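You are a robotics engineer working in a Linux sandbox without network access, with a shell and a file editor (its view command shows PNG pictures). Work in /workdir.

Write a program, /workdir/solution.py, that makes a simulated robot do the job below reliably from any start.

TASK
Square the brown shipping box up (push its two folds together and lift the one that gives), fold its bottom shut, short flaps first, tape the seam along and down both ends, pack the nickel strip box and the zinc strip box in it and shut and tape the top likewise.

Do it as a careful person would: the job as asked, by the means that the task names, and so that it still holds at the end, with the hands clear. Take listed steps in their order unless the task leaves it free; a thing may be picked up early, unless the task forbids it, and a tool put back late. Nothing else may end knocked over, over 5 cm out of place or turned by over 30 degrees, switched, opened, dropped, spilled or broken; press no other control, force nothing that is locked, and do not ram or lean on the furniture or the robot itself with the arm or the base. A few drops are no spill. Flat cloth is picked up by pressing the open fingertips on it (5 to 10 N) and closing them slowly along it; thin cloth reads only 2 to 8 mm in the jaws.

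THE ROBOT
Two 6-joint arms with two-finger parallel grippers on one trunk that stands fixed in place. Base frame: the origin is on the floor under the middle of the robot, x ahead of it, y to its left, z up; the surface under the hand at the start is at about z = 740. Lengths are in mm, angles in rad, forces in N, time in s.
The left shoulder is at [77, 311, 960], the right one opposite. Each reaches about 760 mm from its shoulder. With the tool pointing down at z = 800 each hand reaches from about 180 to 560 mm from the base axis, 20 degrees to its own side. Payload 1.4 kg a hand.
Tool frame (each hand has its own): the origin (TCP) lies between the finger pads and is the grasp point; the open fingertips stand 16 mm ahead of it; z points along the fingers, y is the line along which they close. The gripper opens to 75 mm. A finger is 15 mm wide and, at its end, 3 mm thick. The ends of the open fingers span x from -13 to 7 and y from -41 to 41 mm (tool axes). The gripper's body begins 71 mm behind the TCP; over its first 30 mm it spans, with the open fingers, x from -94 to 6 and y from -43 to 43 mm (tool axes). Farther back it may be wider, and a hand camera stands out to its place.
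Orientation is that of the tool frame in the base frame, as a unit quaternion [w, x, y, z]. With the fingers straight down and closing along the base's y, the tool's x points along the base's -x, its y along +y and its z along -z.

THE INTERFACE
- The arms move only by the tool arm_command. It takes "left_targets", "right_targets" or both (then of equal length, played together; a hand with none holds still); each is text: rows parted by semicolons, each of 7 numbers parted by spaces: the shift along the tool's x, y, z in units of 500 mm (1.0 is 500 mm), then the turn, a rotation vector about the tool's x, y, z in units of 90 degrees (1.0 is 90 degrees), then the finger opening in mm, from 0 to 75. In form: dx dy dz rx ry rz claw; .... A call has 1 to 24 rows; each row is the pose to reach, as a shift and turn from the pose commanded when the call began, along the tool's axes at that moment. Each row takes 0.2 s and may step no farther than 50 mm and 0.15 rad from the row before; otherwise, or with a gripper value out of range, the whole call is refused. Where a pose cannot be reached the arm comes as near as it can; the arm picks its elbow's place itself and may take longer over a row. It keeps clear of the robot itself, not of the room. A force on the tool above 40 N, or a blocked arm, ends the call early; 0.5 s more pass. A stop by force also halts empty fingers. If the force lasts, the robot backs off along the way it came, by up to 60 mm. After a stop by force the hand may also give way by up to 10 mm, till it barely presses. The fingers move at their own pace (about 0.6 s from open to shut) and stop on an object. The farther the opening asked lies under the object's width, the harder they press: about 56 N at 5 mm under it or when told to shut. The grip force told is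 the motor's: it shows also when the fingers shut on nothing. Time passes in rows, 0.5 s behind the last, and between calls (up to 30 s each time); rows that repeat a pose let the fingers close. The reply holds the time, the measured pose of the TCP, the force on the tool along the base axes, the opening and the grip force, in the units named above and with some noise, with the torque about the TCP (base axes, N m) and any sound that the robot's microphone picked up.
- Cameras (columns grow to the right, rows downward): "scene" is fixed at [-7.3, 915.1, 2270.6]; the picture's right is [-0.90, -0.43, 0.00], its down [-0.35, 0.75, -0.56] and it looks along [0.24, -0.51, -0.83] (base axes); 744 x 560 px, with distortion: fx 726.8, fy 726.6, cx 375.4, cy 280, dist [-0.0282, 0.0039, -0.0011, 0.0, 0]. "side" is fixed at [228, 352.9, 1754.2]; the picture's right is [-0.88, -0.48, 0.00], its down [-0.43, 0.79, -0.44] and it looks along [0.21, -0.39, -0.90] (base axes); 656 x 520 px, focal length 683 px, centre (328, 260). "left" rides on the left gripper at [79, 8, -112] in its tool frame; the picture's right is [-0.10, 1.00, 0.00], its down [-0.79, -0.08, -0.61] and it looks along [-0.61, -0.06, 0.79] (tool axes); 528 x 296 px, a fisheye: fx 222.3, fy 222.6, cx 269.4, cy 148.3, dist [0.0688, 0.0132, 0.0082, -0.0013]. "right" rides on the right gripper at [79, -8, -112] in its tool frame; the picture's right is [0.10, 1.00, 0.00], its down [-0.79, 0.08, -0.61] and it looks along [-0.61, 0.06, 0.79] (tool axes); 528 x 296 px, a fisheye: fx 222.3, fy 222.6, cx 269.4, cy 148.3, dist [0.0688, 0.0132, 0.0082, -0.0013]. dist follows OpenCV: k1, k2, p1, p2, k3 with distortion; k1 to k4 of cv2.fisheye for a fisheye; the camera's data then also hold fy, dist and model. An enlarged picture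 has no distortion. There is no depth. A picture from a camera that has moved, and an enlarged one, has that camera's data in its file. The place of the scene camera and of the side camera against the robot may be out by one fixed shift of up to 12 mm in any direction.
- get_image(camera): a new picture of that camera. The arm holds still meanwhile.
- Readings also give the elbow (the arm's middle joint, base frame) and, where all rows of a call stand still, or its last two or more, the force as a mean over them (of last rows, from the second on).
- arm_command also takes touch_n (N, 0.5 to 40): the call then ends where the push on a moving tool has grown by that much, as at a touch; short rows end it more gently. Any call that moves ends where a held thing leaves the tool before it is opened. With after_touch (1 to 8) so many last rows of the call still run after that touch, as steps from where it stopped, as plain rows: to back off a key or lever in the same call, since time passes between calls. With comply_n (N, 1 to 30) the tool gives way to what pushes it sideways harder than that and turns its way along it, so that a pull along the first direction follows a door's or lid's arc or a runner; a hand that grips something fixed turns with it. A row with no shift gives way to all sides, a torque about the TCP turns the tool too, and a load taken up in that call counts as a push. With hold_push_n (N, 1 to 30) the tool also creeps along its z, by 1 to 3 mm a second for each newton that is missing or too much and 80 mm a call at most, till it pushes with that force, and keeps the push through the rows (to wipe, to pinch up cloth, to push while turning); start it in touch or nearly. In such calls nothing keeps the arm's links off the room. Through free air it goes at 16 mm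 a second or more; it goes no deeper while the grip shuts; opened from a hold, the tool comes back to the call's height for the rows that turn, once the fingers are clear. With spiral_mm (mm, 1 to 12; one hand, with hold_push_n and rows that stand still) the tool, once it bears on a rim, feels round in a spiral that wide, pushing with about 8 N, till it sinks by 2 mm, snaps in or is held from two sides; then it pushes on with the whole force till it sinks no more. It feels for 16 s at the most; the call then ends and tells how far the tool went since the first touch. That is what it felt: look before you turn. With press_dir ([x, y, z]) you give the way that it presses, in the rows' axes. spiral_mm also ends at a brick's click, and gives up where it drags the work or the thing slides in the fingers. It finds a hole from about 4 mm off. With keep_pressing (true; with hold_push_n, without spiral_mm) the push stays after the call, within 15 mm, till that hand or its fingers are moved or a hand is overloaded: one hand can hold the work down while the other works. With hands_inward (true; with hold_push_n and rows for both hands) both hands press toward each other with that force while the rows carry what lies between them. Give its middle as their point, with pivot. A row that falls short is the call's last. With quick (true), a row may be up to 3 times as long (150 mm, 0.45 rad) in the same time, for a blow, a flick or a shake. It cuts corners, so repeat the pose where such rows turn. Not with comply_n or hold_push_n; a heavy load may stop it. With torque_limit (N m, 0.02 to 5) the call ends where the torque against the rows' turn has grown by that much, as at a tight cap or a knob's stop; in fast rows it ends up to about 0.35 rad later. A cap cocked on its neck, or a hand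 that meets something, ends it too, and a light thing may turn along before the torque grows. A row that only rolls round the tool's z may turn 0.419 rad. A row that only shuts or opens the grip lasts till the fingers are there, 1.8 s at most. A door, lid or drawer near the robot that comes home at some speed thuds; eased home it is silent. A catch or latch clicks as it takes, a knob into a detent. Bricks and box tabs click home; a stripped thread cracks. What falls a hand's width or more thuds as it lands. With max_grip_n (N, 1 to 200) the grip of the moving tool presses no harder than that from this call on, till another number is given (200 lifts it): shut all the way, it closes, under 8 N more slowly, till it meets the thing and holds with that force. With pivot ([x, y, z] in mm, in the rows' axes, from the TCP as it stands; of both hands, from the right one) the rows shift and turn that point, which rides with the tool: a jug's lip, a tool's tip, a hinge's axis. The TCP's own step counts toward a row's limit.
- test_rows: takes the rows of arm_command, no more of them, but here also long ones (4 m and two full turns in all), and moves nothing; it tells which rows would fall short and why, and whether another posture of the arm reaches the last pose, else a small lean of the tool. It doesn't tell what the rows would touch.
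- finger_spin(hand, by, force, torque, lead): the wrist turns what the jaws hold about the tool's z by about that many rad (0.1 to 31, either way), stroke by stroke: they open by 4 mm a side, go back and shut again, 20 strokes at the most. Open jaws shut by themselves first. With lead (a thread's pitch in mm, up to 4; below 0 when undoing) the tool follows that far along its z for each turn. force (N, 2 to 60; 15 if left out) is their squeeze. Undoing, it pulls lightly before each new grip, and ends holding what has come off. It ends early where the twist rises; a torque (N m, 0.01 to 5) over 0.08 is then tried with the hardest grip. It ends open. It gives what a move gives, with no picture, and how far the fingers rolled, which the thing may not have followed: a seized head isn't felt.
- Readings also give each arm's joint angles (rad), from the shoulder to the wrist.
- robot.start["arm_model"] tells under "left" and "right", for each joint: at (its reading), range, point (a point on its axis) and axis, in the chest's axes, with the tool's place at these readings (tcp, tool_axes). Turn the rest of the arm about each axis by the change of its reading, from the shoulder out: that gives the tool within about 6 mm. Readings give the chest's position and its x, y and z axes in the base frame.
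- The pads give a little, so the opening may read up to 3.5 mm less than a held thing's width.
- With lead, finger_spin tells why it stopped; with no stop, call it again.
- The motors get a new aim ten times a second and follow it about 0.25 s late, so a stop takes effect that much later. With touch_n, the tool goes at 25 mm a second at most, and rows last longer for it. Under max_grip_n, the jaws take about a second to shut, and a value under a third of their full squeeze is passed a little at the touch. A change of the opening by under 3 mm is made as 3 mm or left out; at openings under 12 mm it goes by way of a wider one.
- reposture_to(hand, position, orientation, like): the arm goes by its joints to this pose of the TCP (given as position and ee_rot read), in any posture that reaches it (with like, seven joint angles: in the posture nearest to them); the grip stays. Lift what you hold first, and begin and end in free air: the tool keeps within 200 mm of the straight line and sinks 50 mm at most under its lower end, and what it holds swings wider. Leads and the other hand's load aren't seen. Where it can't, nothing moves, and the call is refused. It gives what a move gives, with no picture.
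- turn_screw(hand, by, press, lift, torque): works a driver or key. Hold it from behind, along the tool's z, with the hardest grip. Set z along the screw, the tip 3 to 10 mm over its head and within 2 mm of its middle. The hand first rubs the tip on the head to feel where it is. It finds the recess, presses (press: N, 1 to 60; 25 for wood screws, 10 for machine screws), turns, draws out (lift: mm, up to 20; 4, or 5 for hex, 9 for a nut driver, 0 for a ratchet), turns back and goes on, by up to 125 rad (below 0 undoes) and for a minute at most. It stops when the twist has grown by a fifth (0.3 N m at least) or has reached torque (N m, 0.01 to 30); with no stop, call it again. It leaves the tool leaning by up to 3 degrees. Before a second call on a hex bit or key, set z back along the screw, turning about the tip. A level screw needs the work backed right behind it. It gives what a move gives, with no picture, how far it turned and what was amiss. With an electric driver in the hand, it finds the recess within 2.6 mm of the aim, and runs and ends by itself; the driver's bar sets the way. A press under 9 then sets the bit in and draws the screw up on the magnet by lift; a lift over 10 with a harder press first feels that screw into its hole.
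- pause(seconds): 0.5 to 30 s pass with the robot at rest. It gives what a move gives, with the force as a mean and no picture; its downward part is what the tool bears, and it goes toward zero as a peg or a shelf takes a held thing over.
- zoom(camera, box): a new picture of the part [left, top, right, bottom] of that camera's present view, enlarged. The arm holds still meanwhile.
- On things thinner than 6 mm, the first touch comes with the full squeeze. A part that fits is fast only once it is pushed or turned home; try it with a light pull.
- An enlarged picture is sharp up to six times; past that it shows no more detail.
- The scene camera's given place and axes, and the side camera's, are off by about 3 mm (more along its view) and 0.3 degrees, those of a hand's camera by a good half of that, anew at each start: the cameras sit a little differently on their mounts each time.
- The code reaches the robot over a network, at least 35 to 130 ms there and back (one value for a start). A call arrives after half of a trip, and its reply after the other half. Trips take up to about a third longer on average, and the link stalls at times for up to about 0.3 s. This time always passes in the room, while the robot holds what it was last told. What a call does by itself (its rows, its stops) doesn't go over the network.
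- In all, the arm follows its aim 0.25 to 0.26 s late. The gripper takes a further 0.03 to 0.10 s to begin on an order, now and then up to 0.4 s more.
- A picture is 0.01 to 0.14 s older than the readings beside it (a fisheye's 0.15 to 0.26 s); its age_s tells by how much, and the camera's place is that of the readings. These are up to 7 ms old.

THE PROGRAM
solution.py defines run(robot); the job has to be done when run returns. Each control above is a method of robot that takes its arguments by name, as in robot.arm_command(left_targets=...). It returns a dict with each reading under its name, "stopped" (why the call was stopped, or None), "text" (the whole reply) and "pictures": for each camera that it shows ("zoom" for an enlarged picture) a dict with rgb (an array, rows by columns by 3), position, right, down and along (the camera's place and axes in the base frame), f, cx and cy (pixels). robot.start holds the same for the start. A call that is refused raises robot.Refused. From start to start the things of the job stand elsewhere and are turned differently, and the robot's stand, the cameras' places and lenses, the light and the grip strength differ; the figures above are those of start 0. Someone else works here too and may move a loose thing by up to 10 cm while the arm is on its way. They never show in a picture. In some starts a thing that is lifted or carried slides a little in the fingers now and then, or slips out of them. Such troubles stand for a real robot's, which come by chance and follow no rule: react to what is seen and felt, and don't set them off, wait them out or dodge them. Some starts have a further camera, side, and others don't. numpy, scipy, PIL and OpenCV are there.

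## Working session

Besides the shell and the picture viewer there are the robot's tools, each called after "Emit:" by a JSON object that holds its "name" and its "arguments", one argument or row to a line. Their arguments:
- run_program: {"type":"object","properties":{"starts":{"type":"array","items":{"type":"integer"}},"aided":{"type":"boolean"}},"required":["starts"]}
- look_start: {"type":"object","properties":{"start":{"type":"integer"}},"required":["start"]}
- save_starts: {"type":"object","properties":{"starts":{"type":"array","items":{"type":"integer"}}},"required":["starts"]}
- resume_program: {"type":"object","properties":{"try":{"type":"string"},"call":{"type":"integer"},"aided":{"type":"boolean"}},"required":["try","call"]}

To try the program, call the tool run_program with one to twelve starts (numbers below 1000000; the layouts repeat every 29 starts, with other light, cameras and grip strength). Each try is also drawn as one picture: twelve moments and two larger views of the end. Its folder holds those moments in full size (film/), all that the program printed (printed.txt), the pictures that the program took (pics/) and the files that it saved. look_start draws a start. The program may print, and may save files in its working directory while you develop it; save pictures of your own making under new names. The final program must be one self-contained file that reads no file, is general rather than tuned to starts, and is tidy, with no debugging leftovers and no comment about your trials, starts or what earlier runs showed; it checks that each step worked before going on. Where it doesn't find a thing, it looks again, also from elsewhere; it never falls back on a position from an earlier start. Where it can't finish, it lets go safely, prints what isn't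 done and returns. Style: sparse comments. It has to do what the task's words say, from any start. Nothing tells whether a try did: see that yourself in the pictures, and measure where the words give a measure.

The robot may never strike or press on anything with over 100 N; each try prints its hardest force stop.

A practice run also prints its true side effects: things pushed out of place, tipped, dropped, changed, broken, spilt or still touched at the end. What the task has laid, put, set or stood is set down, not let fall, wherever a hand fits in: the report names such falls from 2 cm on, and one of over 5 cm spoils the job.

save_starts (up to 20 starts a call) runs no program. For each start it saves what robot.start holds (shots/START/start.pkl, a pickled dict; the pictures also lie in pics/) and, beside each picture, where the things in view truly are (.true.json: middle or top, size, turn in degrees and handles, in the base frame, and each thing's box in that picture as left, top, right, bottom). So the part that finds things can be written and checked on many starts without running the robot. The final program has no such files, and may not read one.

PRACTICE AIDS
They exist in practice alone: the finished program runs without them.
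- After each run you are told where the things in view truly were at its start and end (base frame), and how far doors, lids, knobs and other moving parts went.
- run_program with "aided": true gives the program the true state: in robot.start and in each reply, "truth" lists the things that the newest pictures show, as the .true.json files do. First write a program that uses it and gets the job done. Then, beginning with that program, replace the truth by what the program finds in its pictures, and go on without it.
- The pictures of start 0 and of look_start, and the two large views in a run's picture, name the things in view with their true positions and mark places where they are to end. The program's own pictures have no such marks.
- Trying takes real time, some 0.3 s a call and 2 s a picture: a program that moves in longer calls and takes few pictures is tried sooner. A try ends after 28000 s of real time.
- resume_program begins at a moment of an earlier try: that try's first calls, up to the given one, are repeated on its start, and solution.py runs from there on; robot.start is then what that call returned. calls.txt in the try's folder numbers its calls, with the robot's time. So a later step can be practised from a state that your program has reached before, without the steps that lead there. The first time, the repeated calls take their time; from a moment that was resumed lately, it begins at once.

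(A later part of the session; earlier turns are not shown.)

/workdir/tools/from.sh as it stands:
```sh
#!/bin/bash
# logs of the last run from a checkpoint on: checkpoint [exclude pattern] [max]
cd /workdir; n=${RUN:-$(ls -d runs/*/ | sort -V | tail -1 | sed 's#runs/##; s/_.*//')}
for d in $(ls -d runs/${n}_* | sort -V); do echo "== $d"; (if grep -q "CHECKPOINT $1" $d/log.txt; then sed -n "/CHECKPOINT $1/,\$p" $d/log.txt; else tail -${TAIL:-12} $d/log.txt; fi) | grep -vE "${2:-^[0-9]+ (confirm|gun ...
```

```bash
cd /workdir; cat src/e_look.py src/f_moves.py src/g_plan.py
```

```text
# ---------------------------------------------------------------- looking about

CAMERA = vec(79, 0, -112)
# Camera places and picture headings that between them show each joint's offset.
SURVEY = {"right": [((220, -300, 1080), 90), ((380, -100, 1080), 90), ((150, -200, 1160), 90),
                    ((150, -200, 1080), 270), ((300, -200, 1080), 270), ((380, -200, 1080), 300)],
          "left": [((300, 200, 1020), 60), ((380, 100, 1080), 60), ((220, 0, 1080), 60),
                   ((220, -100, 1080), 210), ((300, -100, 1080), 240), ((300, 100, 1080), 240)]}
LOOSE = {"gun": (GUN_RED, GUN, "red", 360), "nickel": (STRIP, STRIP, "nickel", 180), "zinc": (STRIP, STRIP, "zinc", 180)}


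def viewpoint(place, target, up=180, gap=None):
    """The goal that puts the hand's camera at a place, with the target clear of the fingers."""
    return Goal(place, aim(vec(*target) - place, vec(cos(up), sin(up), 0)) @ Ry(24), gap, at=CAMERA)


class Watcher(Arms):
    def __init__(self, robot):
        super().__init__(robot)
        self.eyes = {arm: Eye(arm.name, arm) for arm in self.both}
        self.eyes["scene"] = Eye("scene")
        self.places = {}
        self.obstacles["leaflet"] = [block((820, 0, 880), (270, 900, 140))]
        self.obstacles["box"] = [block((400, 0, TABLE), (900, 900, 80))]

    def look(self, who):
        eye = self.eyes[who]
        return View(eye, self.call("get_image", camera=eye.name)["pictures"][eye.name], self.both)

    def look_from(self, arm, goal):
        self.travel(arm, goal, hold=2)
        return self.look(arm)

    def calibrate(self):
        """Learns the arms' and cameras' errors from many views of the flat carton; returns the views."""
        self.park()
        views = [self.look(who) for who in self.eyes]
        x = search(lying(), views, "card", range(-90, 90, 6))
        target = lying_box(x)[:, 0].mean(0)
        views = []
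        for arm in self.both:
            goals = [viewpoint(place, target, up) for place, up in SURVEY[arm.name]]
            views += [self.look_from(arm, goal) for goal in goals if arm.solve(goal)[1] > 0]
            views.append(self.look_from(arm, viewpoint((240, 330 * arm.side - 120, 1120), (430, 310 * arm.side - 140, TABLE))))
            self.park(arm)
        views.append(self.look("scene"))
        fit = Fit(lying_box, x, (30, 30, 8), views, "card", calibrate=True)
        self.log("calibration", fit.x, fit.score, fit.play.max())
        if fit.score < 0.7 or fit.play.max() > 4.5 or any(good < 0.35 * shown for good, shown in fit.counts if shown > 80):
            raise Trouble("the views of the flat box do not agree")
        inside = corners(fit.blocks * vec(1, 0.8, 0.8, 0.8)[:, None])
        for eye, error in fit.errors.items():
            eye.error, samples = error, []
            for view in (view for view in views if view.eye is eye):
                view.settle(error)
                pixels = view.project(inside)[None]
                samples.append(sample(view.chroma, pixels)[sample(view.depth("card"), pixels) > 0])
            if sum(map(len, samples)) > 20:
                eye.cast = np.median(np.vstack(samples), axis=0) - CARD_CHROMA
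        for arm in self.both:
            arm.resync()
        self.places["box"] = facing(fit.x, views)
        return views

    def survey(self):
        views = self.calibrate()
        self.bounds, self.leaflet = find_table(views, self.places["box"])
        self.obstacles["leaflet"] = on_table(LEAFLET, self.leaflet)
        self.obstacles["box"] = lying_box(self.places["box"])
        for name in LOOSE:
            self.note(name, self.fit_loose(name, views).x)

    def note(self, name, x):
        self.places[name] = x
        self.obstacles[name] = on_table(LOOSE[name][1], x)

    def gaze(self, arm, target, offsets):
        """A view of the target from the best of some offsets; their y is towards the arm's side."""
        goals = [viewpoint(target + vec(x, y * arm.side, z), target, 180 - turn * arm.side)
                 for x, y, z in offsets for turn in (0, 30, 60, -30)]
        return self.look_from(arm, best_of(goals, lambda goal: np.minimum(self.margins(arm, [goal]), 35)))

    def fit_loose(self, name, views, x=None):
        shape, _, colour, period = LOOSE[name]
        if x is None:
            x = search(shape, views, colour, range(0, period, 6), (450, self.bounds[:, 1].mean()), 450)
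        fit = Fit(lambda x: on_table(shape, x), x, (10, 10, 8), views, colour, reaches=(12, 8, 6, 4, 3, 3), spacing=5)
        fit.good = fit.score > 0.55 and fit.matched > 25
        self.log(name, fit.x, fit.score, fit.matched)
        return fit

    def find_loose(self, name):
        """Looks at the gun or a strip box from above; if it isn't there, looks for it from farther off."""
        arm = self.right if name == "gun" else self.left
        for height in (260, 380, 330):
            x = self.places[name]
            offsets = [(dx, dy, height) for dx in (-70, -140, 0, -210) for dy in (0, 80)]
            views = [self.gaze(arm, vec(x[0], x[1], TABLE + 25), offsets), self.look("scene")]
            fit = self.fit_loose(name, views, x)
            if not fit.good:
                fit = self.fit_loose(name, views)
            self.note(name, fit.x)
            if fit.good and norm(fit.x[:2] - x[:2]) < 60:
                return fit.x
        raise Trouble("the %s was not found" % name)

    def fit_box(self, shape, x, spread, views):
        fit = Fit(shape, x, spread, views, "card")
        fit.good = fit.score > 0.65 and fit.matched > 60
        self.log("box", fit.x, fit.score, fit.matched, fit.play)
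        return fit

    def find_box(self, shape, guesses, spread):
        """Looks at the box from both sides; if it isn't as expected, searches and looks again from higher up."""
        def best(views, guesses):
            return max((self.fit_box(shape, x, spread, views) for x in guesses), key=lambda fit: fit.good + fit.score)

        def searched(views, x):
            blocks = placed(shape(np.r_[0, 0, 0, x[3:]]), np.eye(3), -TABLE * Z)
            return np.r_[search(blocks, views, "card", x[2] + np.arange(-72, 73, 6), x[:2], 200), x[3:]]

        self.obstacles["box"] = shape(guesses[0])
        for height in (1120, 1170):
            target = corners(shape(guesses[0])).mean(0)
            offsets = [(dx, dy, height - target[2]) for dx in (-130, -190, -70) for dy in (190, 250)]
            views = [self.gaze(arm, target, offsets) for arm in self.both]
            self.park()
            views.append(self.look("scene"))
            fit = best(views, guesses)
            if not fit.good:
                guesses = [searched(views, x) for x in guesses]
                fit = best(views, guesses)
            if fit.good:
                self.places["box"], self.obstacles["box"], self.box_shape = fit.x, fit.blocks, shape
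                return fit.x
        raise Trouble("the box was not found as it should be")

    def confirm_box(self, *arms):
        """A last look before touching the box, to see that it is still where it was."""
        x = self.places["box"]
        fit = Fit(lambda y: self.box_shape(np.r_[y, x[3:]]), x[:3], (4, 4, 2), [self.look(who) for who in (*arms, "scene")],
                  "card", reaches=(10, 6, 4, 3))
        self.log("confirm", fit.x - x[:3], fit.score, fit.counts)
        if fit.score < 0.45 or norm(fit.x[:2] - x[:2]) > 9:
            raise Trouble("the box has been moved")

    def log(self, *a):
        pass


def facing(x, views):
    """The flat carton's place or its half turn, whichever has a dark slot between the upper flaps."""
    def slot(x):
        points = np.array([(along * k, across - 40, 9) for across in range(-12, 13, 2) for along in range(60, 110, 5) for k in (-1, 1)])
        points = points @ Rz(x[2]).T + (*x[:2], TABLE)
        total = 0
        for view in views:
            light = sample(np.where(view.clear, np.log(view.light), np.nan), view.project(points)[None]).reshape(13, -1)
            total += np.nansum(np.minimum(light[0], light[-1]) - light[4:9].min(0))
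        return total

    x = max(x, vec(*(x[:2] - 140 * Rz(x[2])[:2, 1]), x[2] + 180), key=slot)
    return vec(*x[:2], wrap(x[2]))


# ---------------------------------------------------------------- the hands' ways, each in the frame of its work

def from_local(x, p, height=TABLE):
    return Rz(x[2]) @ p + (x[0], x[1], height)


def to_local(x, p, height=TABLE):
    return Rz(-x[2]) @ (p - (x[0], x[1], height))


def framed(x, goals, height=TABLE):
    """Goals given about the place x = (x, y, turn), in the base frame."""
    if not isinstance(goals, Goal):
        return [framed(x, goal, height) for goal in goals]
    return goals.but(p=from_local(x, goals.p, height), R=Rz(x[2]) @ goals.R, force=Rz(x[2]) @ goals.force)


def backstop(y, z, force=(0, 0, 0)):
    return Goal((0, y, z), Rx(-35) @ DOWN, 0, force, (0, -2.5, 16))


def lifter(y, z, gap=7, force=(0, 0, 0)):
    return Goal((0, y, z), Rx(38) @ DOWN, gap, force, (0, gap / 2 + 2.5, 16))


def rising_wall(shear, push=0):
    """The lifting fingers on the wall that rises, a little under its fold."""
    under, slope = np.clip((shear - 20) * 0.4, 0, 18), max(shear, 69)
    p = 135 * vec(-cos(shear), sin(shear)) - under * vec(-cos(slope), sin(slope)) - min(3, under / 3) * vec(sin(shear), cos(shear))
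    return lifter(p[0] - 100, p[1] + 2, force=push * Y)


def on_fold(shear, press=0, radius=135):
    return lifter(-100 - radius * cos(shear), 2 + radius * sin(shear), force=-press * Z)


def flap_fingers(dip):
    return aim(vec(cos(dip), 0, -sin(dip)), -Y)


def hook(tilt, dip, depth, gap, shift=(0, 0, 0)):
    """The lower finger under the upper long flap of the lying box, as that tilts about its far end."""
    p = vec(115.5, -15, 0) + Ry(tilt) @ vec(-231, 0, 143) + shift
    return Goal(p, flap_fingers(dip), gap, at=(0, gap / 2, 16 - depth))


HOOKING = [hook(0, 60, 0, 75, (-20, 0, 70)), hook(0, 55, 15, 75, (-15, 0, 0)), hook(0, 40, 48, 75, (-4, 0, -3)),
           *(hook(tilt, 40 - tilt, 50, gap) for tilt, gap in ((5, 60), (10, 45), (15, 28), (20, 12)))]


def raising(start, end):
    """From the hooked box at `start` until it stands at `end`, whose x lies along the short walls."""
    first = vec(*(start[:2] + Rz(start[2])[:2, 0] * 31), start[2])
    goals = []
    for tilt, lift in [(20, 12), *((tilt, 15) for tilt in range(30, 91, 10)), (90, -1)]:
        p = Ry(tilt) @ vec(-115.5, -15, 71.5) + Z * (lift + 73 * cos(tilt) + 115.5 * sin(tilt))
        goals.append(framed(first + (end - first) * (tilt - 20) / 70, Goal(p, flap_fingers(tilt), 0, at=(0, 0, -34))))
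    return goals + [goals[-1].but(65 * Z, gap=40, R=Rz(30) @ Ry(-14) @ Rz(-30) @ goals[-1].R)]


def on_flap(side, half, radius, angle, lean, force=0, back=0, pitch=0):
    """A fingertip on the flap that is hinged `half` to that side, folded in by `angle`."""
    out = Y * side
    along, normal = Z * cos(angle) - out * sin(angle), out * cos(angle) + Z * sin(angle)
    R = Rx(-side * lean) @ Ry(-pitch) @ DOWN
    return Goal(out * half - X * back + along * radius + normal * 3, R, 0, -force * normal, (0, 0, 14))


def on_short(side, *pose):
    return on_flap(side, 102, *pose, back=35).but(-4 * Z)


def on_long(side, radius, angle, force=0):
    return on_flap(side, 72, radius, angle, 45, force, pitch=10)


def holding(x, y, z, press=0):
    """The left fingertip on the shut flaps, leaning far out of the gun's way."""
    return Goal((x, y, z + 2), Rx(-55) @ DOWN, 0, -press * Z, (0, -2.5, 15))


def pinching(side, x, z, half, squeeze=0):
    return Goal((x, side * half, z), Rx(-side * 45) @ Ry(-10) @ DOWN, 0, -side * squeeze * Y, (0, -side * 2.5, 15))


def on_strip(x, turn, pitch=0, along=0, height=TABLE):
    return framed((x[0], x[1], x[2] + turn), Goal((along, 0, 31), Ry(-pitch) @ DOWN, 75, at=(0, 0, 0)), height)


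def on_handle(lean):
    return Goal(ROLLER + (-195, 33.5, -6), Ry(-lean) @ DOWN, 75, at=(0, 0, 0))


HALF_RUN, BEND = 99.0, 17.0
CORNER = HALF_RUN + np.pi / 2 * BEND


def track(way):
    """The roller's middle, the normal into the box and the tangent, `way` from mid-seam towards -x."""
    turn = np.sign(way) * np.clip((abs(way) - HALF_RUN) / BEND, 0, np.pi / 2)
    normal, tangent = vec(np.sin(turn), 0, -np.cos(turn)), vec(-np.cos(turn), 0, -np.sin(turn))
    beyond = np.sign(way) * max(abs(way) - CORNER, 0)
    return vec(-np.clip(way, -HALF_RUN, HALF_RUN), 0, 2) - BEND * normal + beyond * tangent, normal, tangent


def way_of(p):
    along, up = abs(p[0]) - HALF_RUN, p[2] - 2
    if along <= 0 and up > -4:
        return -p[0]
    return -np.sign(p[0]) * (CORNER - up if up <= 0 else HALF_RUN + BEND * np.arctan2(along, up))


def gun_turn(slope):
    """The gun's axes with its handle raised by `slope` from the way it goes."""
    return np.c_[vec(cos(slope), 0, -sin(slope)), vec(sin(slope), 0, cos(slope)), -Y]


def taping(grip, way, out=0, steer=0, slope=None):
    """The hand that holds the gun by `grip`, with the roller on its track or `out` from it."""
    p, normal, _ = track(way)
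    slope = slope or np.interp(way, [-CORNER - 45, -CORNER, -90, 0, 95], [79, 73, 68, 54, 38])
    return Goal(p - out * normal, rot(-normal * rad(steer)) @ gun_turn(slope) @ grip.R, 0, at=roller_in(grip))


def roller_in(grip):
    return grip.R.T @ (ROLLER - grip.p)


def slid(grip, x):
    """The grip after the held thing has shifted by x[:3] and turned by x[3:] degrees about it."""
    R = rot(-rad(x[3:]))
    return grip.but(p=grip.p - R @ x[:3], R=R @ grip.R)


def carried(blocks, grip, p, R):
    return placed(blocks, R @ grip.R.T, p - R @ grip.R.T @ grip.p)


def in_hand(blocks, grip):
    return (corners(blocks) - grip.tcp) @ grip.R


# ---------------------------------------------------------------- choosing where to work

STRIPS = ("nickel", "zinc")
MOVABLE = ("arm", "box", *STRIPS)


def lengthwise(x):
    """The same place, with x along the long walls and away from the robot."""
    return vec(x[0], x[1], wrap(x[2], 180))


def crosswise(x):
    """The same place, with x along the short walls and away from the robot."""
    return vec(x[0], x[1], wrap(x[2] - 90, 180))


def sweep(start, end, pivot=(0, 0), count=6):
    """Places from one to another, turning about a pivot; the shift is done before the turn is."""
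    a, b = (x[:2] + Rz(x[2])[:2, :2] @ pivot for x in (start, end))
    turns = np.linspace(start[2], end[2], count + 1)
    return [vec(*(a + (b - a) * min(1, 1.5 * i / count) - Rz(turn)[:2, :2] @ pivot), turn) for i, turn in enumerate(turns)]


class Planner(Watcher):
    def room(self, blocks, ignore=MOVABLE):
        others = [b for name, b in self.obstacles.items() if name not in ("table", *ignore)]
        return distance(corners(blocks), np.vstack(others)).min()

    def support(self, x, half):
        """How far a rectangle at this place keeps inside the table's edges."""
        points = corners(on_table([block((0, 0, 0), (*half, 0))], x))[:, :2]
        return np.r_[points.min(0) - self.bounds[0], self.bounds[1] - points.max(0)].min()

    def short_flap_margins(self, x, end):
        frame, poses = crosswise(x), ((95, -35, 35), (60, 30, 35), (52, 130, 22))
        return [self.room(standing_box(x, end)) - 15, self.support(x, (102, 72)) + 5,
                *(self.margins(arm, framed(frame, [on_short(arm.side, *p) for p in poses], RIM[end]), MOVABLE) for arm in self.both)]

    def squaring_margins(self, x):
        flat, end = x[:3], vec(x[3], x[4], x[2])
        return [self.room(lying_box(flat)) - 10, self.support(flat, (70, 130)), 45 - abs(x[2]), 90 - norm(end - flat) / 2,
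                self.support(flat + (0, 200, 0), (1, 1)) + 30,
                self.margins(self.left, framed(flat, [backstop(112, 3), backstop(112, 50)]), ("table", *MOVABLE)),
                self.margins(self.right, framed(flat, [lifter(-251, 3), on_fold(90), on_fold(138)]), ("table", *MOVABLE)),
                self.margins(self.right, framed(flat, HOOKING[:3]) + raising(flat, end)[::3], MOVABLE),
                *self.short_flap_margins(end + (0, 0, 90), "bottom")]

    def sealing_margins(self, x, end):
        """x: the box's place, the hand's lean on the gun, and how far the tape goes down the ends."""
        grip, last = on_handle(x[3]), CORNER + x[4]
        rolling = [taping(grip, -last, 8), taping(grip, -CORNER), taping(grip, -90), taping(grip, last, 5, slope=48),
                   *(taping(grip, way, -5, steer) for way in (95, last) for steer in (-3, 3))]
        margins = [self.support(x, (102, 72)) + (5 if end == "bottom" else 35), (x[4] - 36) * 3, 45 - abs(x[3] - 20),
                   self.margins(self.right, framed(x, rolling, RIM[end]), ("table", "gun", *MOVABLE), in_hand(GUN, grip)),
                   self.margins(self.left, framed(x, [holding(-70, -9, 50), holding(0, 56, 0)], RIM[end]), MOVABLE)]
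        for arm in self.both:
            goals = [on_long(arm.side, 95, -35), on_long(arm.side, 50, 90)]
            goals += [pinching(arm.side, -8, z, 80) for z in (-82, 35)] if end == "bottom" else []
            margins.append(self.margins(arm, framed(x, goals, RIM[end]), MOVABLE))
        return margins

    def gun_margins(self, x, lean):
        goal = framed(x, on_handle(lean))
        goals = [goal.but(shift) for shift in (0, -35 * goal.R[:, 2], -75 * goal.R[:, 2], 60 * Z, 120 * Z)]
        return self.margins(self.right, goals, ("table", "gun", *MOVABLE))

    def plan_sites(self):
        near = max(self.bounds[0, 0] + 95, 365)
        x = optimum([(near, y, 0, near - 15, y / 2 - 50) for y in range(-180, 121, 30)], (15, 20, 8, 15, 20), self.squaring_margins)
        self.sites = {"flat": x[:3], "bottom flaps": vec(x[3], x[4], x[2] + 90)}
        self.sites["top flaps"] = optimum([(near - 15, y, 90) for y in range(-120, 81, 40)], (15, 20, 8),
                                          lambda x: self.short_flap_margins(x, "top") + [60 - abs(x[2] - 90) * 2])
        far = min(self.leaflet[0] - 160, 430)
        for end in RIM:
            options = [(far, y, turn, 20, 45) for y, turn in ((-180, 0), (-140, 0), (-120, 10), (-90, 15), (-60, 20), (0, 20))]
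            self.sites[end] = optimum(options, (-15, 20, 6, 6, -3), lambda x: self.sealing_margins(x, end))
        self.sites["landing"] = vec(max(self.bounds[0, 0] + 125, 385), self.sites["bottom"][1] / 2, 0)

    def work_area(self):
        """Everything that the box and the hands near the table will pass over."""
        flat = self.sites["flat"]
        area = [on_table([block((0, -70, 0), (116, 172, 60))], x) for x in sweep(self.places["box"][:3], flat, (0, -70))]
        area.append(on_table([block((45, 150, 0), (60, 50, 60))], flat))
        return np.vstack(area + [on_table(disc((0, 0, 0), 130, 60), x) for name, x in self.sites.items() if name != "flat"])
```

```bash
cd /workdir; cat dev/dbg.py; cat tools/sub.py; cat tools/gunfit.py; ls runs | tail -8; ls runs/072_start1 runs/072_start1/film
```

```text
import sys,os,pickle,glob,json,time
sys.path.insert(0,'/workdir/dev')
from prog import *
import prog
np.set_printoptions(precision=2,suppress=True,linewidth=170)
def ii(v): return '('+','.join('%.0f'%a for a in np.ravel(v))+')'
def ff(v): return '('+','.join('%.1f'%a for a in np.ravel(v))+')'
def rgbof(v):
    g=1/np.maximum(np.exp(v.chroma).max(2),1)*v.light
    return np.clip(np.dstack([np.exp(v.chroma[...,1])*g,g,np.exp(v.chroma[...,0])*g])*1.25,0,255).astype(np.uint8)
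def draw(v,blocks=None,colour='card',s=1,text=''):
    im=rgbof(v);im[~v.clear]=im[~v.clear]//2+np.uint8([50,0,0]);im=cv2.resize(im,None,fx=s,fy=s,interpolation=cv2.INTER_CUBIC)
    if blocks is not None:
        _,_,px,n=v.outline(blocks,9);o,sh=edge_offsets(v.depth(colour),px,n,3)
        for p,e,k in zip(px,o,sh): cv2.circle(im,tuple(np.int32(np.clip((p+.5)*s-.5,-1e4,1e4)*8)),8,(0,255,0) if abs(e)<2 else (0,0,255) if k else (255,255,0),-1,cv2.LINE_AA,3)
    cv2.putText(im,text,(4,14),0,.5,(0,255,255));return im
def sheet(ims,cols=3,path='/workdir/view/b.png',w=528,h=296):
    ims=[cv2.resize(i,(int(i.shape[1]*h/i.shape[0]),h),interpolation=cv2.INTER_AREA) for i in ims];ims=[np.pad(i[:,:w],((0,0),(0,max(0,w-i.shape[1])),(0,0))) for i in ims]
    ims+=[ims[0]*0]*(-len(ims)%cols);cv2.imwrite(path,np.vstack([np.hstack(ims[i:i+cols]) for i in range(0,len(ims),cols)]))
def things(s):
    T={}
    for f in glob.glob('/workdir/shots/%d/pics/*.true.json'%s): T.update({t['name'].replace('brown shipping ',''):t for t in json.load(open(f))['things']})
    return T
DRY=bool(os.environ.get('DRY'))
def quiet():
    if not DRY: sys.stdout=open('log.txt','w',buffering=1)
def armstr(a):
    return '%s%s e%s g%.0f'%(a.name[0].upper(),ii(a.point(a.goal.at)),ii(a.lag()),a.gap)
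def fmt(a):
    if isinstance(a,(float,np.floating)): return '%.2f'%a if abs(a)<3 else '%.1f'%a
    if isinstance(a,np.ndarray): return ff(a)
    if isinstance(a,(list,tuple)): return '['+' '.join(map(fmt,a))+']'
    return str(a)
Base=getattr(prog,'Job',Watcher)
class Dev(Base):
    n=0;verbose=False
    def __init__(s,robot):
        s.truth={};s.took(robot.start);super().__init__(robot)
    def took(s,r):
        for t in r.get('truth',[]): s.truth[t['name'].replace('brown shipping ','')]=t
    def call(s,control,**k):
        s.n+=1;r=super().call(control,**k);s.took(r)
        if r.get('heard') not in(None,'','rip') or r.get('stopped'): print(s.n,'**',r.get('heard') or '',r.get('stopped') or '')
        for k_,v in r.items():
            if 'reach' in k_: print(s.n,'**',repr(k_),str(v)[:120])
        return r
    def log(s,*a): print(s.n,*map(fmt,a))
    def move(s,paths,**k):
        for a,p in paths.items():
            for g in([p] if isinstance(p,Goal) else p):
                sl=a.solve(g)[1]
                if sl<-1: print('  ! slack %.0f'%sl,a.name,ii(g.p),ii(deg(a.solve(g)[0])));break
        super().move(paths,**k)
        if s.verbose: print(s.n,*[armstr(a) for a in paths])
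    def save(s,name):
        if DRY: return
        d={k:v for k,v in s.__dict__.items() if k!='robot'};pickle.dump(d,open('ck_%s.pkl'%name,'wb'));print('CHECKPOINT',name,s.n)
def restore(robot,run,name):
    j=Dev.__new__(Dev);j.__dict__=pickle.load(open(glob.glob('/workdir/runs/%s*/ck_%s.pkl'%(run,name))[0],'rb'));j.robot=robot
    if hasattr(robot,'attach'): robot.attach(j)
    return j
def tbox(s):
    T=s.truth;g=lambda n:('%.0f'%T['box '+n]['now']) if 'box '+n in T and 'now' in T['box '+n] else '-'
    b=T.get('box',{})
    return 'T front%s yaw %s tilt %s shear %s B %s T %s'%(ii(b.get('centre',[])),b.get('yaw'),b.get('tilt'),g('left wall'),'/'.join(g(k+' bottom flap') for k in('left','right','front','back')),'/'.join(g(k+' top flap') for k in('left','right','front','back')))
def _fb(s,*a,**k):
    try: return Base.find_box(s,*a,**k)
    finally: print('    ',tbox(s))
def _fit(s,shape,x,spread,views):
    f=Base.fit_box(s,shape,x,spread,views)
    if not DRY: sheet([draw(v,f.blocks,text='%d %.2f'%(s.n,f.score)) for v in views],3,'fit_%04d_%d.jpg'%(s.n,f.good))
    return f
Dev.find_box=_fb;Dev.fit_box=_fit
def stages(j,*steps):
    for name,f in steps:
        try: f()
        except Trouble as e: print('TROUBLE',name,e,tbox(j));j.save('fail');return False
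        except Exception:
            import traceback;print('TROUBLE CRASH',traceback.format_exc()[-700:]);j.save('fail');return False
        j.save(name)
    return True
def trueroller(s):
    from scipy.optimize import least_squares
    g=s.truth['red tape gun'];C=vec(*g['centre']);H=vec(*g['handles'][0])-C;G0=s.right.pose()[1]@s.handle.R.T
    def res(w):
        G=rot(w)@G0;y=rad(g['yaw'])
        return np.r_[G@vec(-94,-17,0)-H,100*(G[2,2]-cos(g['tilt'])),100*(G[1,0]*np.cos(y)-G[0,0]*np.sin(y)),2*w]
    w=least_squares(res,np.zeros(3)).x;G=rot(w)@G0
    return C+G@vec(141.5,-50.5,0),G,deg(G0.T@w)
def trueclosed(s):
    t=s.truth['box'];u=Rz(t['yaw'])@X;v=np.cross(Z,u);c=vec(*t['centre'])
    k=np.sign(v@(vec(*s.truth['box back wall']['centre'])-c));c=c+72*k*v;return vec(c[0],c[1],wrap(t['yaw'],180))
def _probe(s,height):
    P,G,w=trueroller(s);b=trueclosed(s);x=s.places['box']
    return 'true%s turn%s box%s seen%s'%(ii(to_local(b,P,height)),ff(w),ii(b-x),fmt(s.seen))
Dev.probe=_probe

def plan(j):
    j.survey();j.plan_sites();print({k:ii(v) for k,v in j.sites.items()})
def STEPS(j):
    def seal(e): return [('short '+e,lambda:j.fold_short(e)),('long '+e,lambda:j.fold_long(e)),('gun '+e,lambda:j.attempt(j.take_gun,j.sites[e][3],arms=[j.right])),('tape '+e,lambda:j.tape(e,j.sites[e][4])),('lay '+e,lambda:j.lay_gun(j.places['gun']))]
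    return [('survey',lambda:plan(j)),('flat',lambda:j.attempt(j.place_flat)),('square',j.square_up),('stand',j.stand_up),*seal('bottom'),('over',j.turn_over),('nickel',lambda:j.attempt(j.pack,'nickel',33)),('zinc',lambda:j.attempt(j.pack,'zinc',-33)),*seal('top'),('home',j.return_gun),('park',j.park)]
def go(robot,run=None,after=None,until=None):
    quiet();j=restore(robot,run,after) if run else Dev(robot);S=STEPS(j);N=[n for n,_ in S]
    stages(j,*S[N.index(after)+1 if run else 0:N.index(until)+1 if until else None]);return j
import glob
def sub(a,b,n=1):
    fs=[f for f in glob.glob('/workdir/src/*.py') if a in open(f).read()]
    assert len(fs)==1,(a,fs)
    s=open(fs[0]).read();assert s.count(a)==n,(a,s.count(a));open(fs[0],'w').write(s.replace(a,b))
def redef(name,text):
    import re
    for f in glob.glob('/workdir/src/*.py'):
        s=open(f).read();m=re.search(r'^( *)def %s\(.*?(?=\n+\1(?:def |@)|\n\n\n\S|\n*\Z)'%name,s,re.S|re.M)
        if m:
            open(f,'w').write(s[:m.start()]+text.strip('\n')+s[m.end():]);return
    assert 0,name
import sys;sys.path.insert(0,'/workdir/dev')
from dbg import *
F=sorted(glob.glob('/workdir/runs/%s/probe_*.pkl'%sys.argv[1]));ims=[]
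def rounded(c,h,r): return [block(c,vec(*h)-r*vec(*k)) for k in ((0,1,1),(1,0,1),(1,1,0),(.3,.3,1),(.3,1,.3),(1,.3,.3))]
H=np.array(rounded((-88,-16.5,29),(64,10.5,15),4))
UNDER=np.array([*H,*disc((36,9.5,4.5),36,1)])
for i,f in enumerate(F[:int(sys.argv[2])]):
    V,pose,grip,P,G,b,x,h=pickle.load(open(f,'rb'));S,Rv,Lv=V
    if sys.argv[1][:3]=='071': P=P-2*G[:,2]
    S.play=S.eye.play*0;Rv.play=S.play;S.clear[:]=True;Rv.clear[:]=True
    r=lambda g:pose[0]+pose[1]@g.R.T@(ROLLER-g.p);o=[]
    for views in([S],[Rv]):
        f2=Fit(lambda y:carried(UNDER if S in views else H,slid(grip,y),*pose),np.zeros(6),(4,1.5,4,.5,3,.7),views,'red',reaches=(12,8,6,4,3,2,2),spacing=3)
        o+=['|',ff(f2.x[[0,2,4]]),'%.2f'%f2.score,ii(r(slid(grip,f2.x))-P)]
        if i==0: ims.append(draw(views[-1],f2.blocks,'red'))
    print(i,'read',ii(r(grip)-P),*o)
sheet(ims[1:],2)
069_start1
069_start3
070_start1
070_start3
071_start1
071_start3
072_start1
072_start26
runs/072_start1:
calls.txt
ck_fail.pkl
ck_flat.pkl
ck_gun bottom.pkl
ck_long bottom.pkl
ck_short bottom.pkl
ck_square.pkl
ck_stand.pkl
ck_survey.pkl
film
film.png
fit_0049_1.jpg
fit_0097_1.jpg
fit_0154_1.jpg
fit_0173_1.jpg
fit_0191_1.jpg
fit_0207_1.jpg
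log.txt
pics
printed.txt
solution.py

runs/072_start1/film:
00_0s.png
01_70s.png
02_157s.png
03_303s.png
04_444s.png
05_515s.png
06_554s.png
07_593s.png
08_625s.png
09_651s.png
10_686s.png
11_712s.png
```

```bash
cd /workdir; W=220 tools/from.sh "gun bottom" "^zzz" 50; ls runs/072_start1/pics | tail -30; tail -5 runs/072_start1/calls.txt | cut -c1-200
```

```text
== runs/072_start1
CHECKPOINT gun bottom 243
249 roller (130.8,2.9,-38.1) true(127,-1,-38) turn(-1.3,0.2,0.4) box(0,2,0) seen[0.78 0.02 (2.4,0.9,0.2) 2.42]
258 roll -167.7 -1.08 3.9 1.29 true(114,-4,-43) turn(0.9,0.2,0.7) box(0,2,0) seen[0.72 0.05 (2.7,0.2,0.4) 3.1]
267 roll -142.7 4.6 4 2.01 true(116,4,-17) turn(0.3,0.1,1.2) box(0,2,0) seen[0.75 0.01 (3,-1.8,0.4) 3.1]
276 roll -117.8 0.55 5.9 1.35 true(110,2,5) turn(0.8,0.5,0.5) box(0,2,0) seen[0.88 0.08 (0,-2,0.7) 0.33]
285 roll -116.6 0.62 6 2.34 true(111,0,6) turn(0.3,0.2,0.8) box(0,2,0) seen[0.89 0.05 (0,-1.8,0.7) 0.70]
294 roll -52.2 1.71 7.9 0.40 true(51,3,13) turn(0.1,0.1,0.2) box(0,2,0) seen[0.89 0.05 (0,-1.4,0) 1.57]
303 roll -50.1 0.13 8 3.7 true(53,1,14) turn(0.3,0.1,1.5) box(0,2,0) seen[0.88 0.05 (0,-1.2,0.4) 0.39]
312 roll -45.6 0.02 6.1 6 true(51,0,15) turn(1.1,0,1.5) box(0,1,-1) seen[0.91 0.03 (0,0,0.2) 0.62]
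321 roll -45.9 0.27 5.9 6 true(51,0,15) turn(1.3,0.2,1.4) box(0,1,-1) seen[0.92 0.03 (0,0.5,0.2) 0.19]
330 roll -45 0.68 6.2 6 true(51,0,15) turn(0.9,0,1.5) box(-1,1,-1) seen[0.91 0.02 (0,0.2,0.1) 0.10]
339 roll -44.6 0.93 6.3 6 true(52,0,16) turn(1.2,0,1.9) box(-1,1,-1) seen[0.85 0.02 (0,0.4,0) 0.55]
348 roll -44.8 -1.33 5.8 6 true(51,-1,16) turn(1.2,0,1.8) box(1,1,0) seen[0.86 0.02 (0,0.3,0) 0.56]
357 roll -43.5 -3.6 5.7 6 true(49,-4,17) turn(0.4,0.2,2) box(1,0,0) seen[0.87 0.02 (0,0.1,0) 0.04]
366 roll -42.8 -3.1 5.9 6 true(46,-3,15) turn(0.3,0.2,1.4) box(1,0,0) seen[0.86 0.00 (0,0,0) 0.00]
375 roll -43.6 -3.8 5.4 6 true(48,-4,16) turn(0.2,0.1,1.6) box(0,0,0) seen[0.82 0.00 (0,0,0) 0.00]
384 roll -43.2 -3.5 5.8 6 true(46,-5,15) turn(0.3,0.3,0.9) box(1,1,0) seen[0.83 0.00 (0,0,0) 0.00]
393 roll -43.2 -4.2 5.3 6 true(47,-5,16) turn(0.1,0.1,1.5) box(1,1,0) seen[0.82 0.00 (0,0,0) 0.00]
402 roll -43 -4 5.7 6 true(47,-5,16) turn(0.3,0.1,1.5) box(1,1,-1) seen[0.81 0.00 (0,0,0) 0.00]
411 roll -43 -4.1 5.1 6 true(47,-5,16) turn(0.4,0.3,1.4) box(1,1,-1) seen[0.81 0.00 (0,0,0) 0.00]
420 roll -41.3 -7 5.7 6 true(44,-6,16) turn(0,0.2,1.2) box(1,1,-1) seen[0.77 0.00 (0,0,0) 0.00]
429 roll -41.3 -6.5 5.7 6 true(46,-6,16) turn(0.7,0.1,1.6) box(2,1,-1) seen[0.71 0.00 (0,0,0) 0.00]
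440 roll 95.2 0.73 8 0.14 true(-93,-2,15) turn(0.2,0.8,2.3) box(3,2,0) seen[0.70 0.01 (2.1,1.1,-1.5) 6.5]
449 roll 73.2 -8.1 0.13 0.50 true(-78,-5,27) turn(0.2,0.1,1.5) box(4,1,0) seen[0.71 0.03 (4.4,-1.5,0.2) 6]
  ! slack -2 right (267,-138,898) (-18,-49,150,88,18,23)
458 roll 83.1 -6.7 5.9 0.50 true(-87,-5,22) turn(0.5,0.3,1.6) box(4,2,0) seen[0.74 0.07 (6.8,-2.1,0.4) 9.1]
  ! slack -6 right (270,-139,906) (-19,-45,147,88,19,17)
467 roll 70.5 -20.8 -2.58 0.50 true(-76,-20,29) turn(0.9,0.4,1.2) box(3,1,0) seen[0.75 0.02 (-3.7,-1.9,2.9) 12.4]
  ! slack -4 right (270,-139,899) (-19,-45,149,88,19,18)
476 roll 78.8 -10.7 1.21 0.50 true(-83,-10,27) turn(0.8,0.6,1.6) box(3,1,0) seen[0.72 0.03 (-1.5,0.5,0.7) 3.4]
478 ** snap 
478 cut 40 (-60.1,-22.4,22.4) ipripripripripripripripripsnap
  ! slack -30 right (245,-148,974) (-19,-35,123,88,25,16)
TROUBLE tape bottom the tape does not reach down the near end T front(370,-45,856) yaw -167 tilt 90 shear 88 B 90/90/90/90 T 0/0/1/0
CHECKPOINT fail 481
== runs/072_start26
CHECKPOINT gun bottom 197
203 roller (126,1.8,-40) true(123,-2,-42) turn(1.2,0.3,0) box(3,3,0) seen[0.89 0.20 (4.5,0.3,0.6) 5.2]
212 roll -166.1 6.1 2.46 1.57 true(115,1,-41) turn(0.1,0.3,1) box(4,3,0) seen[0.88 0.23 (4.9,0.6,0.6) 5.7]
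221 roll -135.2 4.9 3.5 1.70 true(115,1,-11) turn(0.1,0.3,0.6) box(1,2,0) seen[0.81 0.21 (5.1,0.7,0.2) 5.6]
230 roll -113.9 -1.93 7.1 2.30 true(110,-8,8) turn(0.8,0.1,1.2) box(3,2,1) seen[0.90 0.11 (2.5,0.4,0.1) 2.58]
239 roll -46.2 0.44 8 0.94 true(44,-3,13) turn(0.9,0.3,0.1) box(3,2,1) seen[0.90 0.04 (0.7,0.7,0.6) 1.66]
248 roll -41.9 -1.67 7.8 4.2 true(43,-4,14) turn(0.4,0.1,0.8) box(3,2,1) seen[0.90 0.09 (1.9,1.1,1) 3.3]
257 roll -39.2 -2.39 7.5 6 true(45,-4,15) turn(0.3,0,1.9) box(3,1,1) seen[0.91 0.11 (2,1.2,0.9) 3.1]
266 roll -38.4 -4.1 6.5 6 true(42,-6,15) turn(0.7,0.2,1.2) box(2,1,1) seen[0.87 0.12 (2,1.3,1) 3.6]
275 roll -36.6 -5 7.1 6 true(40,-6,15) turn(0.6,0.1,1) box(2,0,0) seen[0.88 0.12 (1.7,1.2,0.9) 2.98]
284 roll -36.8 -5.8 6.6 6 true(41,-6,15) turn(0.9,0.1,1.5) box(2,0,0) seen[0.85 0.19 (1.4,0.9,0.7) 3.4]
293 roll -36.6 -5.9 6.3 6 true(41,-8,15) turn(0.5,0.1,1.6) box(2,1,1) seen[0.86 0.20 (1.7,1.2,1) 4]
302 roll -36 -5.4 6.7 6 true(40,-8,15) turn(0.9,0.1,1.5) box(2,1,1) seen[0.85 0.19 (1.9,1.4,1.2) 4.4]
311 roll -36.2 -5.9 5.9 6 true(41,-10,15) turn(0.2,0.4,1.5) box(2,1,0) seen[0.86 0.19 (1.5,1.1,0.9) 3.9]
320 roll -36.5 -6.5 6.6 6 true(40,-10,15) turn(0.2,0.3,1.3) box(2,1,0) seen[0.86 0.20 (1.7,1.2,1.1) 3.8]
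329 roll -36.5 -6.5 7.3 6 true(40,-10,15) turn(0.2,0.3,1.4) box(2,1,0) seen[0.89 0.20 (1.7,1.2,1) 4]
338 roll -36.2 -6.5 6.9 6 true(40,-10,15) turn(0.2,0.3,1.4) box(2,1,0) seen[0.86 0.20 (1.8,1.3,1.1) 4.2]
347 roll -36 -5.7 6.9 6 true(40,-10,15) turn(0.1,0.4,1.4) box(2,1,1) seen[0.85 0.20 (1.9,1.4,1.2) 4.4]
356 roll -36 -5.7 6.3 6 true(41,-10,15) turn(0.1,0.4,1.7) box(2,1,1) seen[0.89 0.20 (1.9,1.4,1.2) 4.2]
365 roll -36.4 -6.2 6.5 6 true(41,-10,15) turn(0.1,0.3,1.7) box(2,1,1) seen[0.92 0.20 (2,1.4,1.3) 4.5]
374 roll -36.3 -6.1 6.2 6 true(41,-10,15) turn(0.1,0.3,1.7) box(2,1,1) seen[0.89 0.20 (2.1,1.5,1.4) 4.7]
383 roll -36.4 -6.2 6.2 6 true(42,-10,16) turn(0.2,0.3,2.1) box(3,1,1) seen[0.94 0.20 (2,1.5,1.3) 4.6]
392 roll -36.5 -6.2 6.2 6 true(42,-10,16) turn(0.2,0.3,2.1) box(3,1,1) seen[0.94 0.20 (2,1.5,1.3) 4.5]
401 roll -35.9 -6.6 6.4 6 true(40,-8,15) turn(1,0,1.7) box(3,1,1) seen[0.93 0.20 (1.9,1.4,1.2) 4.1]
410 roll -35.6 -6.2 7.1 6 true(42,-8,16) turn(1,0,2.1) box(3,1,1) seen[0.93 0.19 (1.7,1.2,1.1) 3.8]
419 roll -35.8 -7.1 7.3 6 true(42,-8,16) turn(0.9,0.2,2.1) box(3,1,1) seen[0.94 0.20 (1.5,1.1,0.9) 3.4]
428 roll -35.2 -6.7 7.6 6 true(41,-10,16) turn(0.5,0,2.3) box(3,1,1) seen[0.94 0.20 (1.6,1.2,1.1) 4]
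430 cut 40 (53.6,-19.9,21) ripripripripriprip
431 cut 44 (58.9,-18.2,23.6) ripripripripriprip
432 cut 48 (61.3,-19.4,22.2) ripripripripriprip
433 cut 52 (63.2,-18,22) ripripripripriprip
434 cut 56 (63.5,-18.1,20.2) ripripripripriprip
435 cut 60 (66.1,-16.8,20.1) ripripripripriprip
436 cut 64 (65.6,-15.8,18.4) ripripripripriprip
437 cut 68 (67.5,-16.4,17.7) ripripripripriprip
439 ** snap 
TROUBLE tape bottom the tape does not reach down the near end T front(414,-87,856) yaw 179 tilt 90 shear 88 B 90/90/90/90 T 0/0/2/0
CHECKPOINT fail 440
381_scene.json
381_scene.png
390_scene.json
390_scene.png
399_scene.json
399_scene.png
408_scene.json
408_scene.png
417_scene.json
417_scene.png
426_scene.json
426_scene.png
435_scene.json
435_scene.png
444_scene.json
444_scene.png
453_scene.json
453_scene.png
462_scene.json
462_scene.png
473_scene.json
473_scene.png
482_scene.json
482_scene.png
491_scene.json
491_scene.png
500_scene.json
500_scene.png
509_scene.json
509_scene.png
477 704.7 s arm_command
478 705.9 s arm_command
479 707.5 s arm_command
480 709.7 s arm_command
481 712.0 s arm_command
```

```bash
cd /workdir; cat tools/mont.py; python3 -c "
import cv2,numpy as np,glob
a=[cv2.imread(f) for f in ['runs/072_start1/pics/408_scene.png','runs/072_start1/pics/491_scene.png']]
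a=[cv2.resize(i[170:350,230:470],None,fx=3,fy=3,interpolation=cv2.INTER_CUBIC) for i in a]
cv2.imwrite('view/a.png',np.hstack(a))
"; sed -n '/class Gun2/,/^class /p' dev/steps.py | head -120
```

```text
import sys
from PIL import Image, ImageDraw
def mont(files,out,cols=3,crop=None,scale=1.0,labels=None):
    ims=[]
    for i,f in enumerate(files):
        im=Image.open(f).convert('RGB') if isinstance(f,str) else f
        if crop: im=im.crop(crop)
        if scale!=1: im=im.resize((int(im.width*scale),int(im.height*scale)),Image.LANCZOS)
        d=ImageDraw.Draw(im); d.text((3,3),labels[i] if labels else (f[-34:] if isinstance(f,str) else str(i)),fill=(255,255,0))
        ims.append(im)
    w=max(i.width for i in ims);h=max(i.height for i in ims)
    rows=(len(ims)+cols-1)//cols
    M=Image.new('RGB',(w*cols,h*rows))
    for k,im in enumerate(ims): M.paste(im,((k%cols)*w,(k//cols)*h))
    M.save(out)
if __name__=='__main__':
    out=sys.argv[1];cols=int(sys.argv[2]);sc=float(sys.argv[3])
    mont(sys.argv[4:],out,cols,None,sc)
class Gun2:
    def __init__(s,b,c,u):
        s.b=b;s.frame(c,u);s.off=np.zeros(3);s.Ft=0;s.steer=0;s.Fv=0;s.g=None
    def frame(s,c,u): s.c,s.u=c,u;s.v=np.cross(Z,u);s.M=np.array([-u,s.v,Z])
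    def pos(s): return s.M@(tipof(s.b.R,GAT)-s.c)+s.off
    def put(s,x,y,z,al,F=(0,0,0),n=None,hold=0,step=7):
        psi=np.degrees(np.arctan2(-s.u[1],-s.u[0]))
        w=T(s.c+s.M.T@(V(x,y,z)-s.off),Rz(-s.steer*n)@gunR(psi,al)@GRT if np.isscalar(n) else gunR(psi,al)@GRT,at=GAT,F=s.M.T@V(*F))
        if n is not None and not np.isscalar(n): w=T(s.c+s.M.T@(V(x,y,z)-s.off),rot(s.M.T@n,D(s.steer))@gunR(psi,al)@GRT,at=GAT,F=s.M.T@V(*F))
        v,s.b.verbose=s.b.verbose,False;r=s.b.move(right=w,step=step,hold=hold);s.b.verbose=v
        if r.get('heard') or r['stopped']: print(s.b.n,'  **',r.get('heard'),r['stopped'])
        return r
    def look(s,zoom=False,fix=True):
        if DRY: return
        b=s.b;b.pic('side');c,u=closedbox(b)
        if zoom: b.zoomat('side',c+40*u,300);b.pic('left')
        P,G=trueroller(b)
        if fix: s.frame(c,u)
        t=s.M@(P-s.c);o=t-(s.pos()-s.off)
        if fix: s.off=o if s.g is None else (s.off+o)/2
        g=lambda n:b.truth.get('box '+n+' bottom flap',{}).get('now',np.nan)
        print('      true',ii(t),'off',ii(o),'axis',ii(np.degrees(s.M@G[:,2])[[0,2]]),'al %.0f'%np.degrees(np.arctan2(-G[2,0],G[:,0]@u)),'box',ii(c),'%.0f/%.0f'%(g('front'),g('back')))
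    def roll(s,to,Fn=5,d=4,most=40,every=5):
        a=s.pos();g=along(a[0],a[2]);out=[]
        if DRY and s.g is not None: g=s.g
        for k in range(most):
            if g>=to-1: break
            p0,n0,_=path(g);en=np.clip((a[[0,2]]-p0)@n0,-8,8)*.8
            s.g=g+d;p,n,t=path(s.g);p=p+en*n;F=n*((2.5 if HL-2<abs(s.g)<HL+QA+4 else Fn)-.6*max(0,s.Ft-3))+t*s.Ft
            s.steer=np.clip(a[1]*.8,-6,6)
            s.put(p[0],0,p[1],np.interp(s.g,*ALPHA),(F[0],s.Fv,F[1]),-V(n[0],0,n[1]))
            a=s.pos();g=along(a[0],a[2]) if not DRY else s.g
            s.Ft=np.clip(s.Ft+np.clip(.12*(s.g-g),-1,.5),-1,6)
            out.append('%.0f/%.0f/%.0f:%.1f'%(g,a[1],(a[[0,2]]-path(g)[0])@path(g)[1],s.Ft))
            if len(out)==every: print(s.b.n,*out);out=[];s.look();a=s.pos();g=along(a[0],a[2]) if not DRY else s.g
        print(s.b.n,*out)
        return g>=to-1
def putgun(b,P,G):
    R=b.R;jmove(b,R,P+170*Z,G@GRT,D(V(-45,0,115,36,62,-43)))
    b.move(right=[W(P+30*Z),W(P+1*Z)],step=12,hold=2);R.mass=0;b.move(right=W(P),hold=1);b.move(right=W(c=60),hold=3);b.move(right=W(P-G@GRT[:,2]*40+60*Z),step=15)
def Rf(ps,g):
    B=Z*np.cos(D(ps))+X*np.sin(D(ps));z=-Y*np.cos(D(g))+B*np.sin(D(g));x=-(B*np.cos(D(g))+Y*np.sin(D(g)));return np.c_[x,np.cross(z,x),z]
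def turnover(b,c,u,c1,look,F=12,gap=70,d=44):
    L,R=b.L,b.R;yaw=np.degrees(np.arctan2(u[1],u[0]));hw=[73,73];aR=(0,2.5,15)
    def pose(m,yw,ps,g,out=0,f=F):
        Q=Rz(yw);v=Q@Y
        return T(m+(hw[0]+out)*v,Q@Rf(ps,g),gap,-f*v,(np.clip(g*1.4-1,-8,6),0,15)),T(m-(hw[1]+out)*v,Q@Rx(50)@Ry(-10)@DOWN,0,f*v,aR)
    def go(seq,**k):
        P=[pose(*s) for s in seq];return b.move(left=[p[0] for p in P],right=[p[1] for p in P],**k)
    span=lambda:np.linalg.norm(tipof(L,L.at)-tipof(R,R.at))
    m0=c-d*Z;m1=V(c1[0],c1[1],740+d);up=V(m0[0],m0[1],920)
    l,r=pose(m0+70*Z,yaw,0,-15,50,0);jmove(b,L,l['p'],l['R'],D(V(-30,30,120,-40,150,0)),c=gap);b.move(right=r)
    go([(m0,yaw,0,-15,30,0),(m0,yaw,0,-15,6,0)],step=20);look()
    go([(m0,yaw,0,-15,-5,0),(m0,yaw,0,-15,-5,F)],step=4,hold=2)
    v=np.cross(Z,u);hw[:]=(tipof(L,L.at)-m0)@v,(m0-tipof(R,R.at))@v;s0=span();print('hw',hw,s0);look()
    def mid(k): return V(*(m0+(m1-m0)*k)[:2],920)
    for seq in([(up,yaw,0,-12)],[(mid(.1),0,30,-5),(mid(.15),0,60,0)],[(mid(.25),0,90,2),(mid(.4),0,105,10),(mid(.6),0,120,25)],[(mid(.85),0,150,42),(mid(1),0,180,50)],[(m1+20*Z,0,180,50)],[(m1-2*Z,0,180,50)]):
        go(seq,step=8,turn=.06);print('   span',span()-s0);look()
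        if span()<s0-15: return False
    go([(m1,0,180,50,0,0),(m1,0,180,50,25,0)],step=5);go([(m1+150*Z,0,180,50,60,0)]);look()
    return True
def turnover(b,c,u,c1,look,F=7,gap=70,d=46):
    L,R=b.L,b.R;yaw=np.degrees(np.arctan2(u[1],u[0]));hw=[73,73];aR=(0,2.5,15);bias=np.zeros((2,3))
    def pose(m,yw,ps,g,out=0,f=F):
        Q=Rz(yw);v=Q@Y
        return T(m+(hw[0]+out)*v+bias[0],Q@Rf(ps,g),gap,-f*v,(np.clip(g*1.4-1,-8,6),0,15)),T(m-(hw[1]+out)*v+bias[1],Q@Rx(45)@Ry(-10)@DOWN,0,f*v,aR)
    def go(seq,**k):
        P=[pose(*s) for s in seq];return b.move(left=[p[0] for p in P],right=[p[1] for p in P],**k)
    span=lambda:np.linalg.norm(tipof(L,L.at)-tipof(R,R.at))
    m0=c-d*Z;m1=V(c1[0],c1[1],740+d)
    l,r=pose(m0+70*Z,yaw,0,-15,50,0);jmove(b,L,l['p'],l['R'],D(V(-30,30,120,-40,150,0)),c=gap);b.move(right=r)
    go([(m0,yaw,0,-15,30,0),(m0,yaw,0,-15,6,0)],step=20)
    go([(m0,yaw,0,-15,-5,0),(m0,yaw,0,-15,-5,F)],step=4,hold=2)
    v=np.cross(Z,u);hw[:]=(tipof(L,L.at)-m0)@v,(m0-tipof(R,R.at))@v;s0=span();print('hw',hw,s0);look()
    K=np.array([(0,m0[2],1,0,-15),(0,920,1,0,-12),(.1,925,0,30,-5),(.15,925,0,60,0),(.25,920,0,90,2),(.4,920,0,105,10),(.6,910,0,120,25),(.85,880,0,150,42),(1,830,0,180,50),(1,m1[2]-2,0,180,50)]);N=[5,4,4,4,2,3,5,5,4]
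    b.verbose=False
    for i,n in enumerate(N):
        o=[]
        for j in range(1,n+1):
            k,z,yw,ps,g=K[i]+(K[i+1]-K[i])*j/n;m=m0+(m1-m0)*k;m[2]=z
            go([(m,yaw*yw,ps,g)],step=8,turn=.07,hold=0)
            e=np.array([tipof(h,h.at)-h.gp-h.gR@h.at for h in(L,R)])+bias
            v=Rz(yaw*yw)@Y;e-=np.outer(e@v,v)
            if z>m1[2]+15: bias[:]=np.clip(bias-.6*e,-25,25)
            o.append('%s%s %.0f %.0f;'%(ii(e[0,[0,2]]),ii(e[1,[0,2]]),span()-s0,(actual(R)-actual(L))@v/2))
        print(b.n,ps,*o);look()
        if span()<s0-15: return False
    b.verbose=True
    go([(m1,0,180,50,0,0),(m1,0,180,50,25,0)],step=5);go([(m1+150*Z,0,180,50,60,0)]);look()
    return True
def rollover(b,c,u,c1,look,F=9,s=72,d=66,lean=45):
    L,R=b.L,b.R;yaw=np.degrees(np.arctan2(u[1],u[0]));hw=[73,73];bias=np.zeros((2,3))
    def pose(m,yw,out=0,f=F):
        Q=Rz(yw);v=Q@Y
        return [T(m+k*(hw[i]+out)*v+bias[i],Q@Rx(-k*lean)@Ry(-10)@DOWN,0,-k*f*v,(0,-k*2.5,15)) for i,k in enumerate((1,-1))]
    def go(seq,**k):
        P=[pose(*s) for s in seq];return b.move(left=[p[0] for p in P],right=[p[1] for p in P],**k)
    span=lambda:np.linalg.norm(tipof(L,L.at)-tipof(R,R.at))
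    m0=c-d*Z-s*u
    go([(m0+110*Z,yaw,50,0),(m0,yaw,30,0),(m0,yaw,6,0)],step=20)
    go([(m0,yaw,-5,0),(m0,yaw,-5,F)],step=4,hold=2)
    v=np.cross(Z,u);hw[:]=(tipof(L,L.at)-m0)@v,(m0-tipof(R,R.at))@v;s0=span();print('hw',hw,s0);look()
    r=np.hypot(102+s,d)
    K=[(m0[0],m0[1],m0[2],yaw),(m0[0]+15,m0[1],900,yaw),(m0[0]+30,m0[1],955,yaw),(290,c1[1],955,0),(300,c1[1],740+r-4,0)]
    K+=[(300+r*np.sin(D(a))*k,c1[1],736+r*np.cos(D(a)),0) for a,k in((20,1),(40,1),(55,.97))]+[(c1[0]+s,c1[1],740+d-2,0)]
    K=np.array(K);b.verbose=False
    for i in range(len(K)-1):
        o=[];n=int(np.ceil(np.linalg.norm(K[i+1,:3]-K[i,:3])/18))
        for j in range(1,n+1):
            k=K[i]+(K[i+1]-K[i])*j/n
            go([(k[:3],k[3])],step=8,turn=.07,hold=0)
            e=np.array([tipof(h,h.at)-h.gp-h.gR@h.at for h in(L,R)])+bias
            v=Rz(k[3])@Y;e-=np.outer(e@v,v);e-=e.mean(0)
            bias[:]=np.clip(bias-.6*e,-25,25)
            o.append('%s %.0f %.0f;'%(ii(2*e[0,[0,2]]),span()-s0,(actual(R)-actual(L))@v/2))
        print(b.n,ii(k),*o);look()
        if span()<s0-15: return False
    b.verbose=True
    go([(k[:3],0,0,0),(k[:3],0,25,0)],step=5);go([(k[:3]+150*Z,0,60,0)]);look()
    return True
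```

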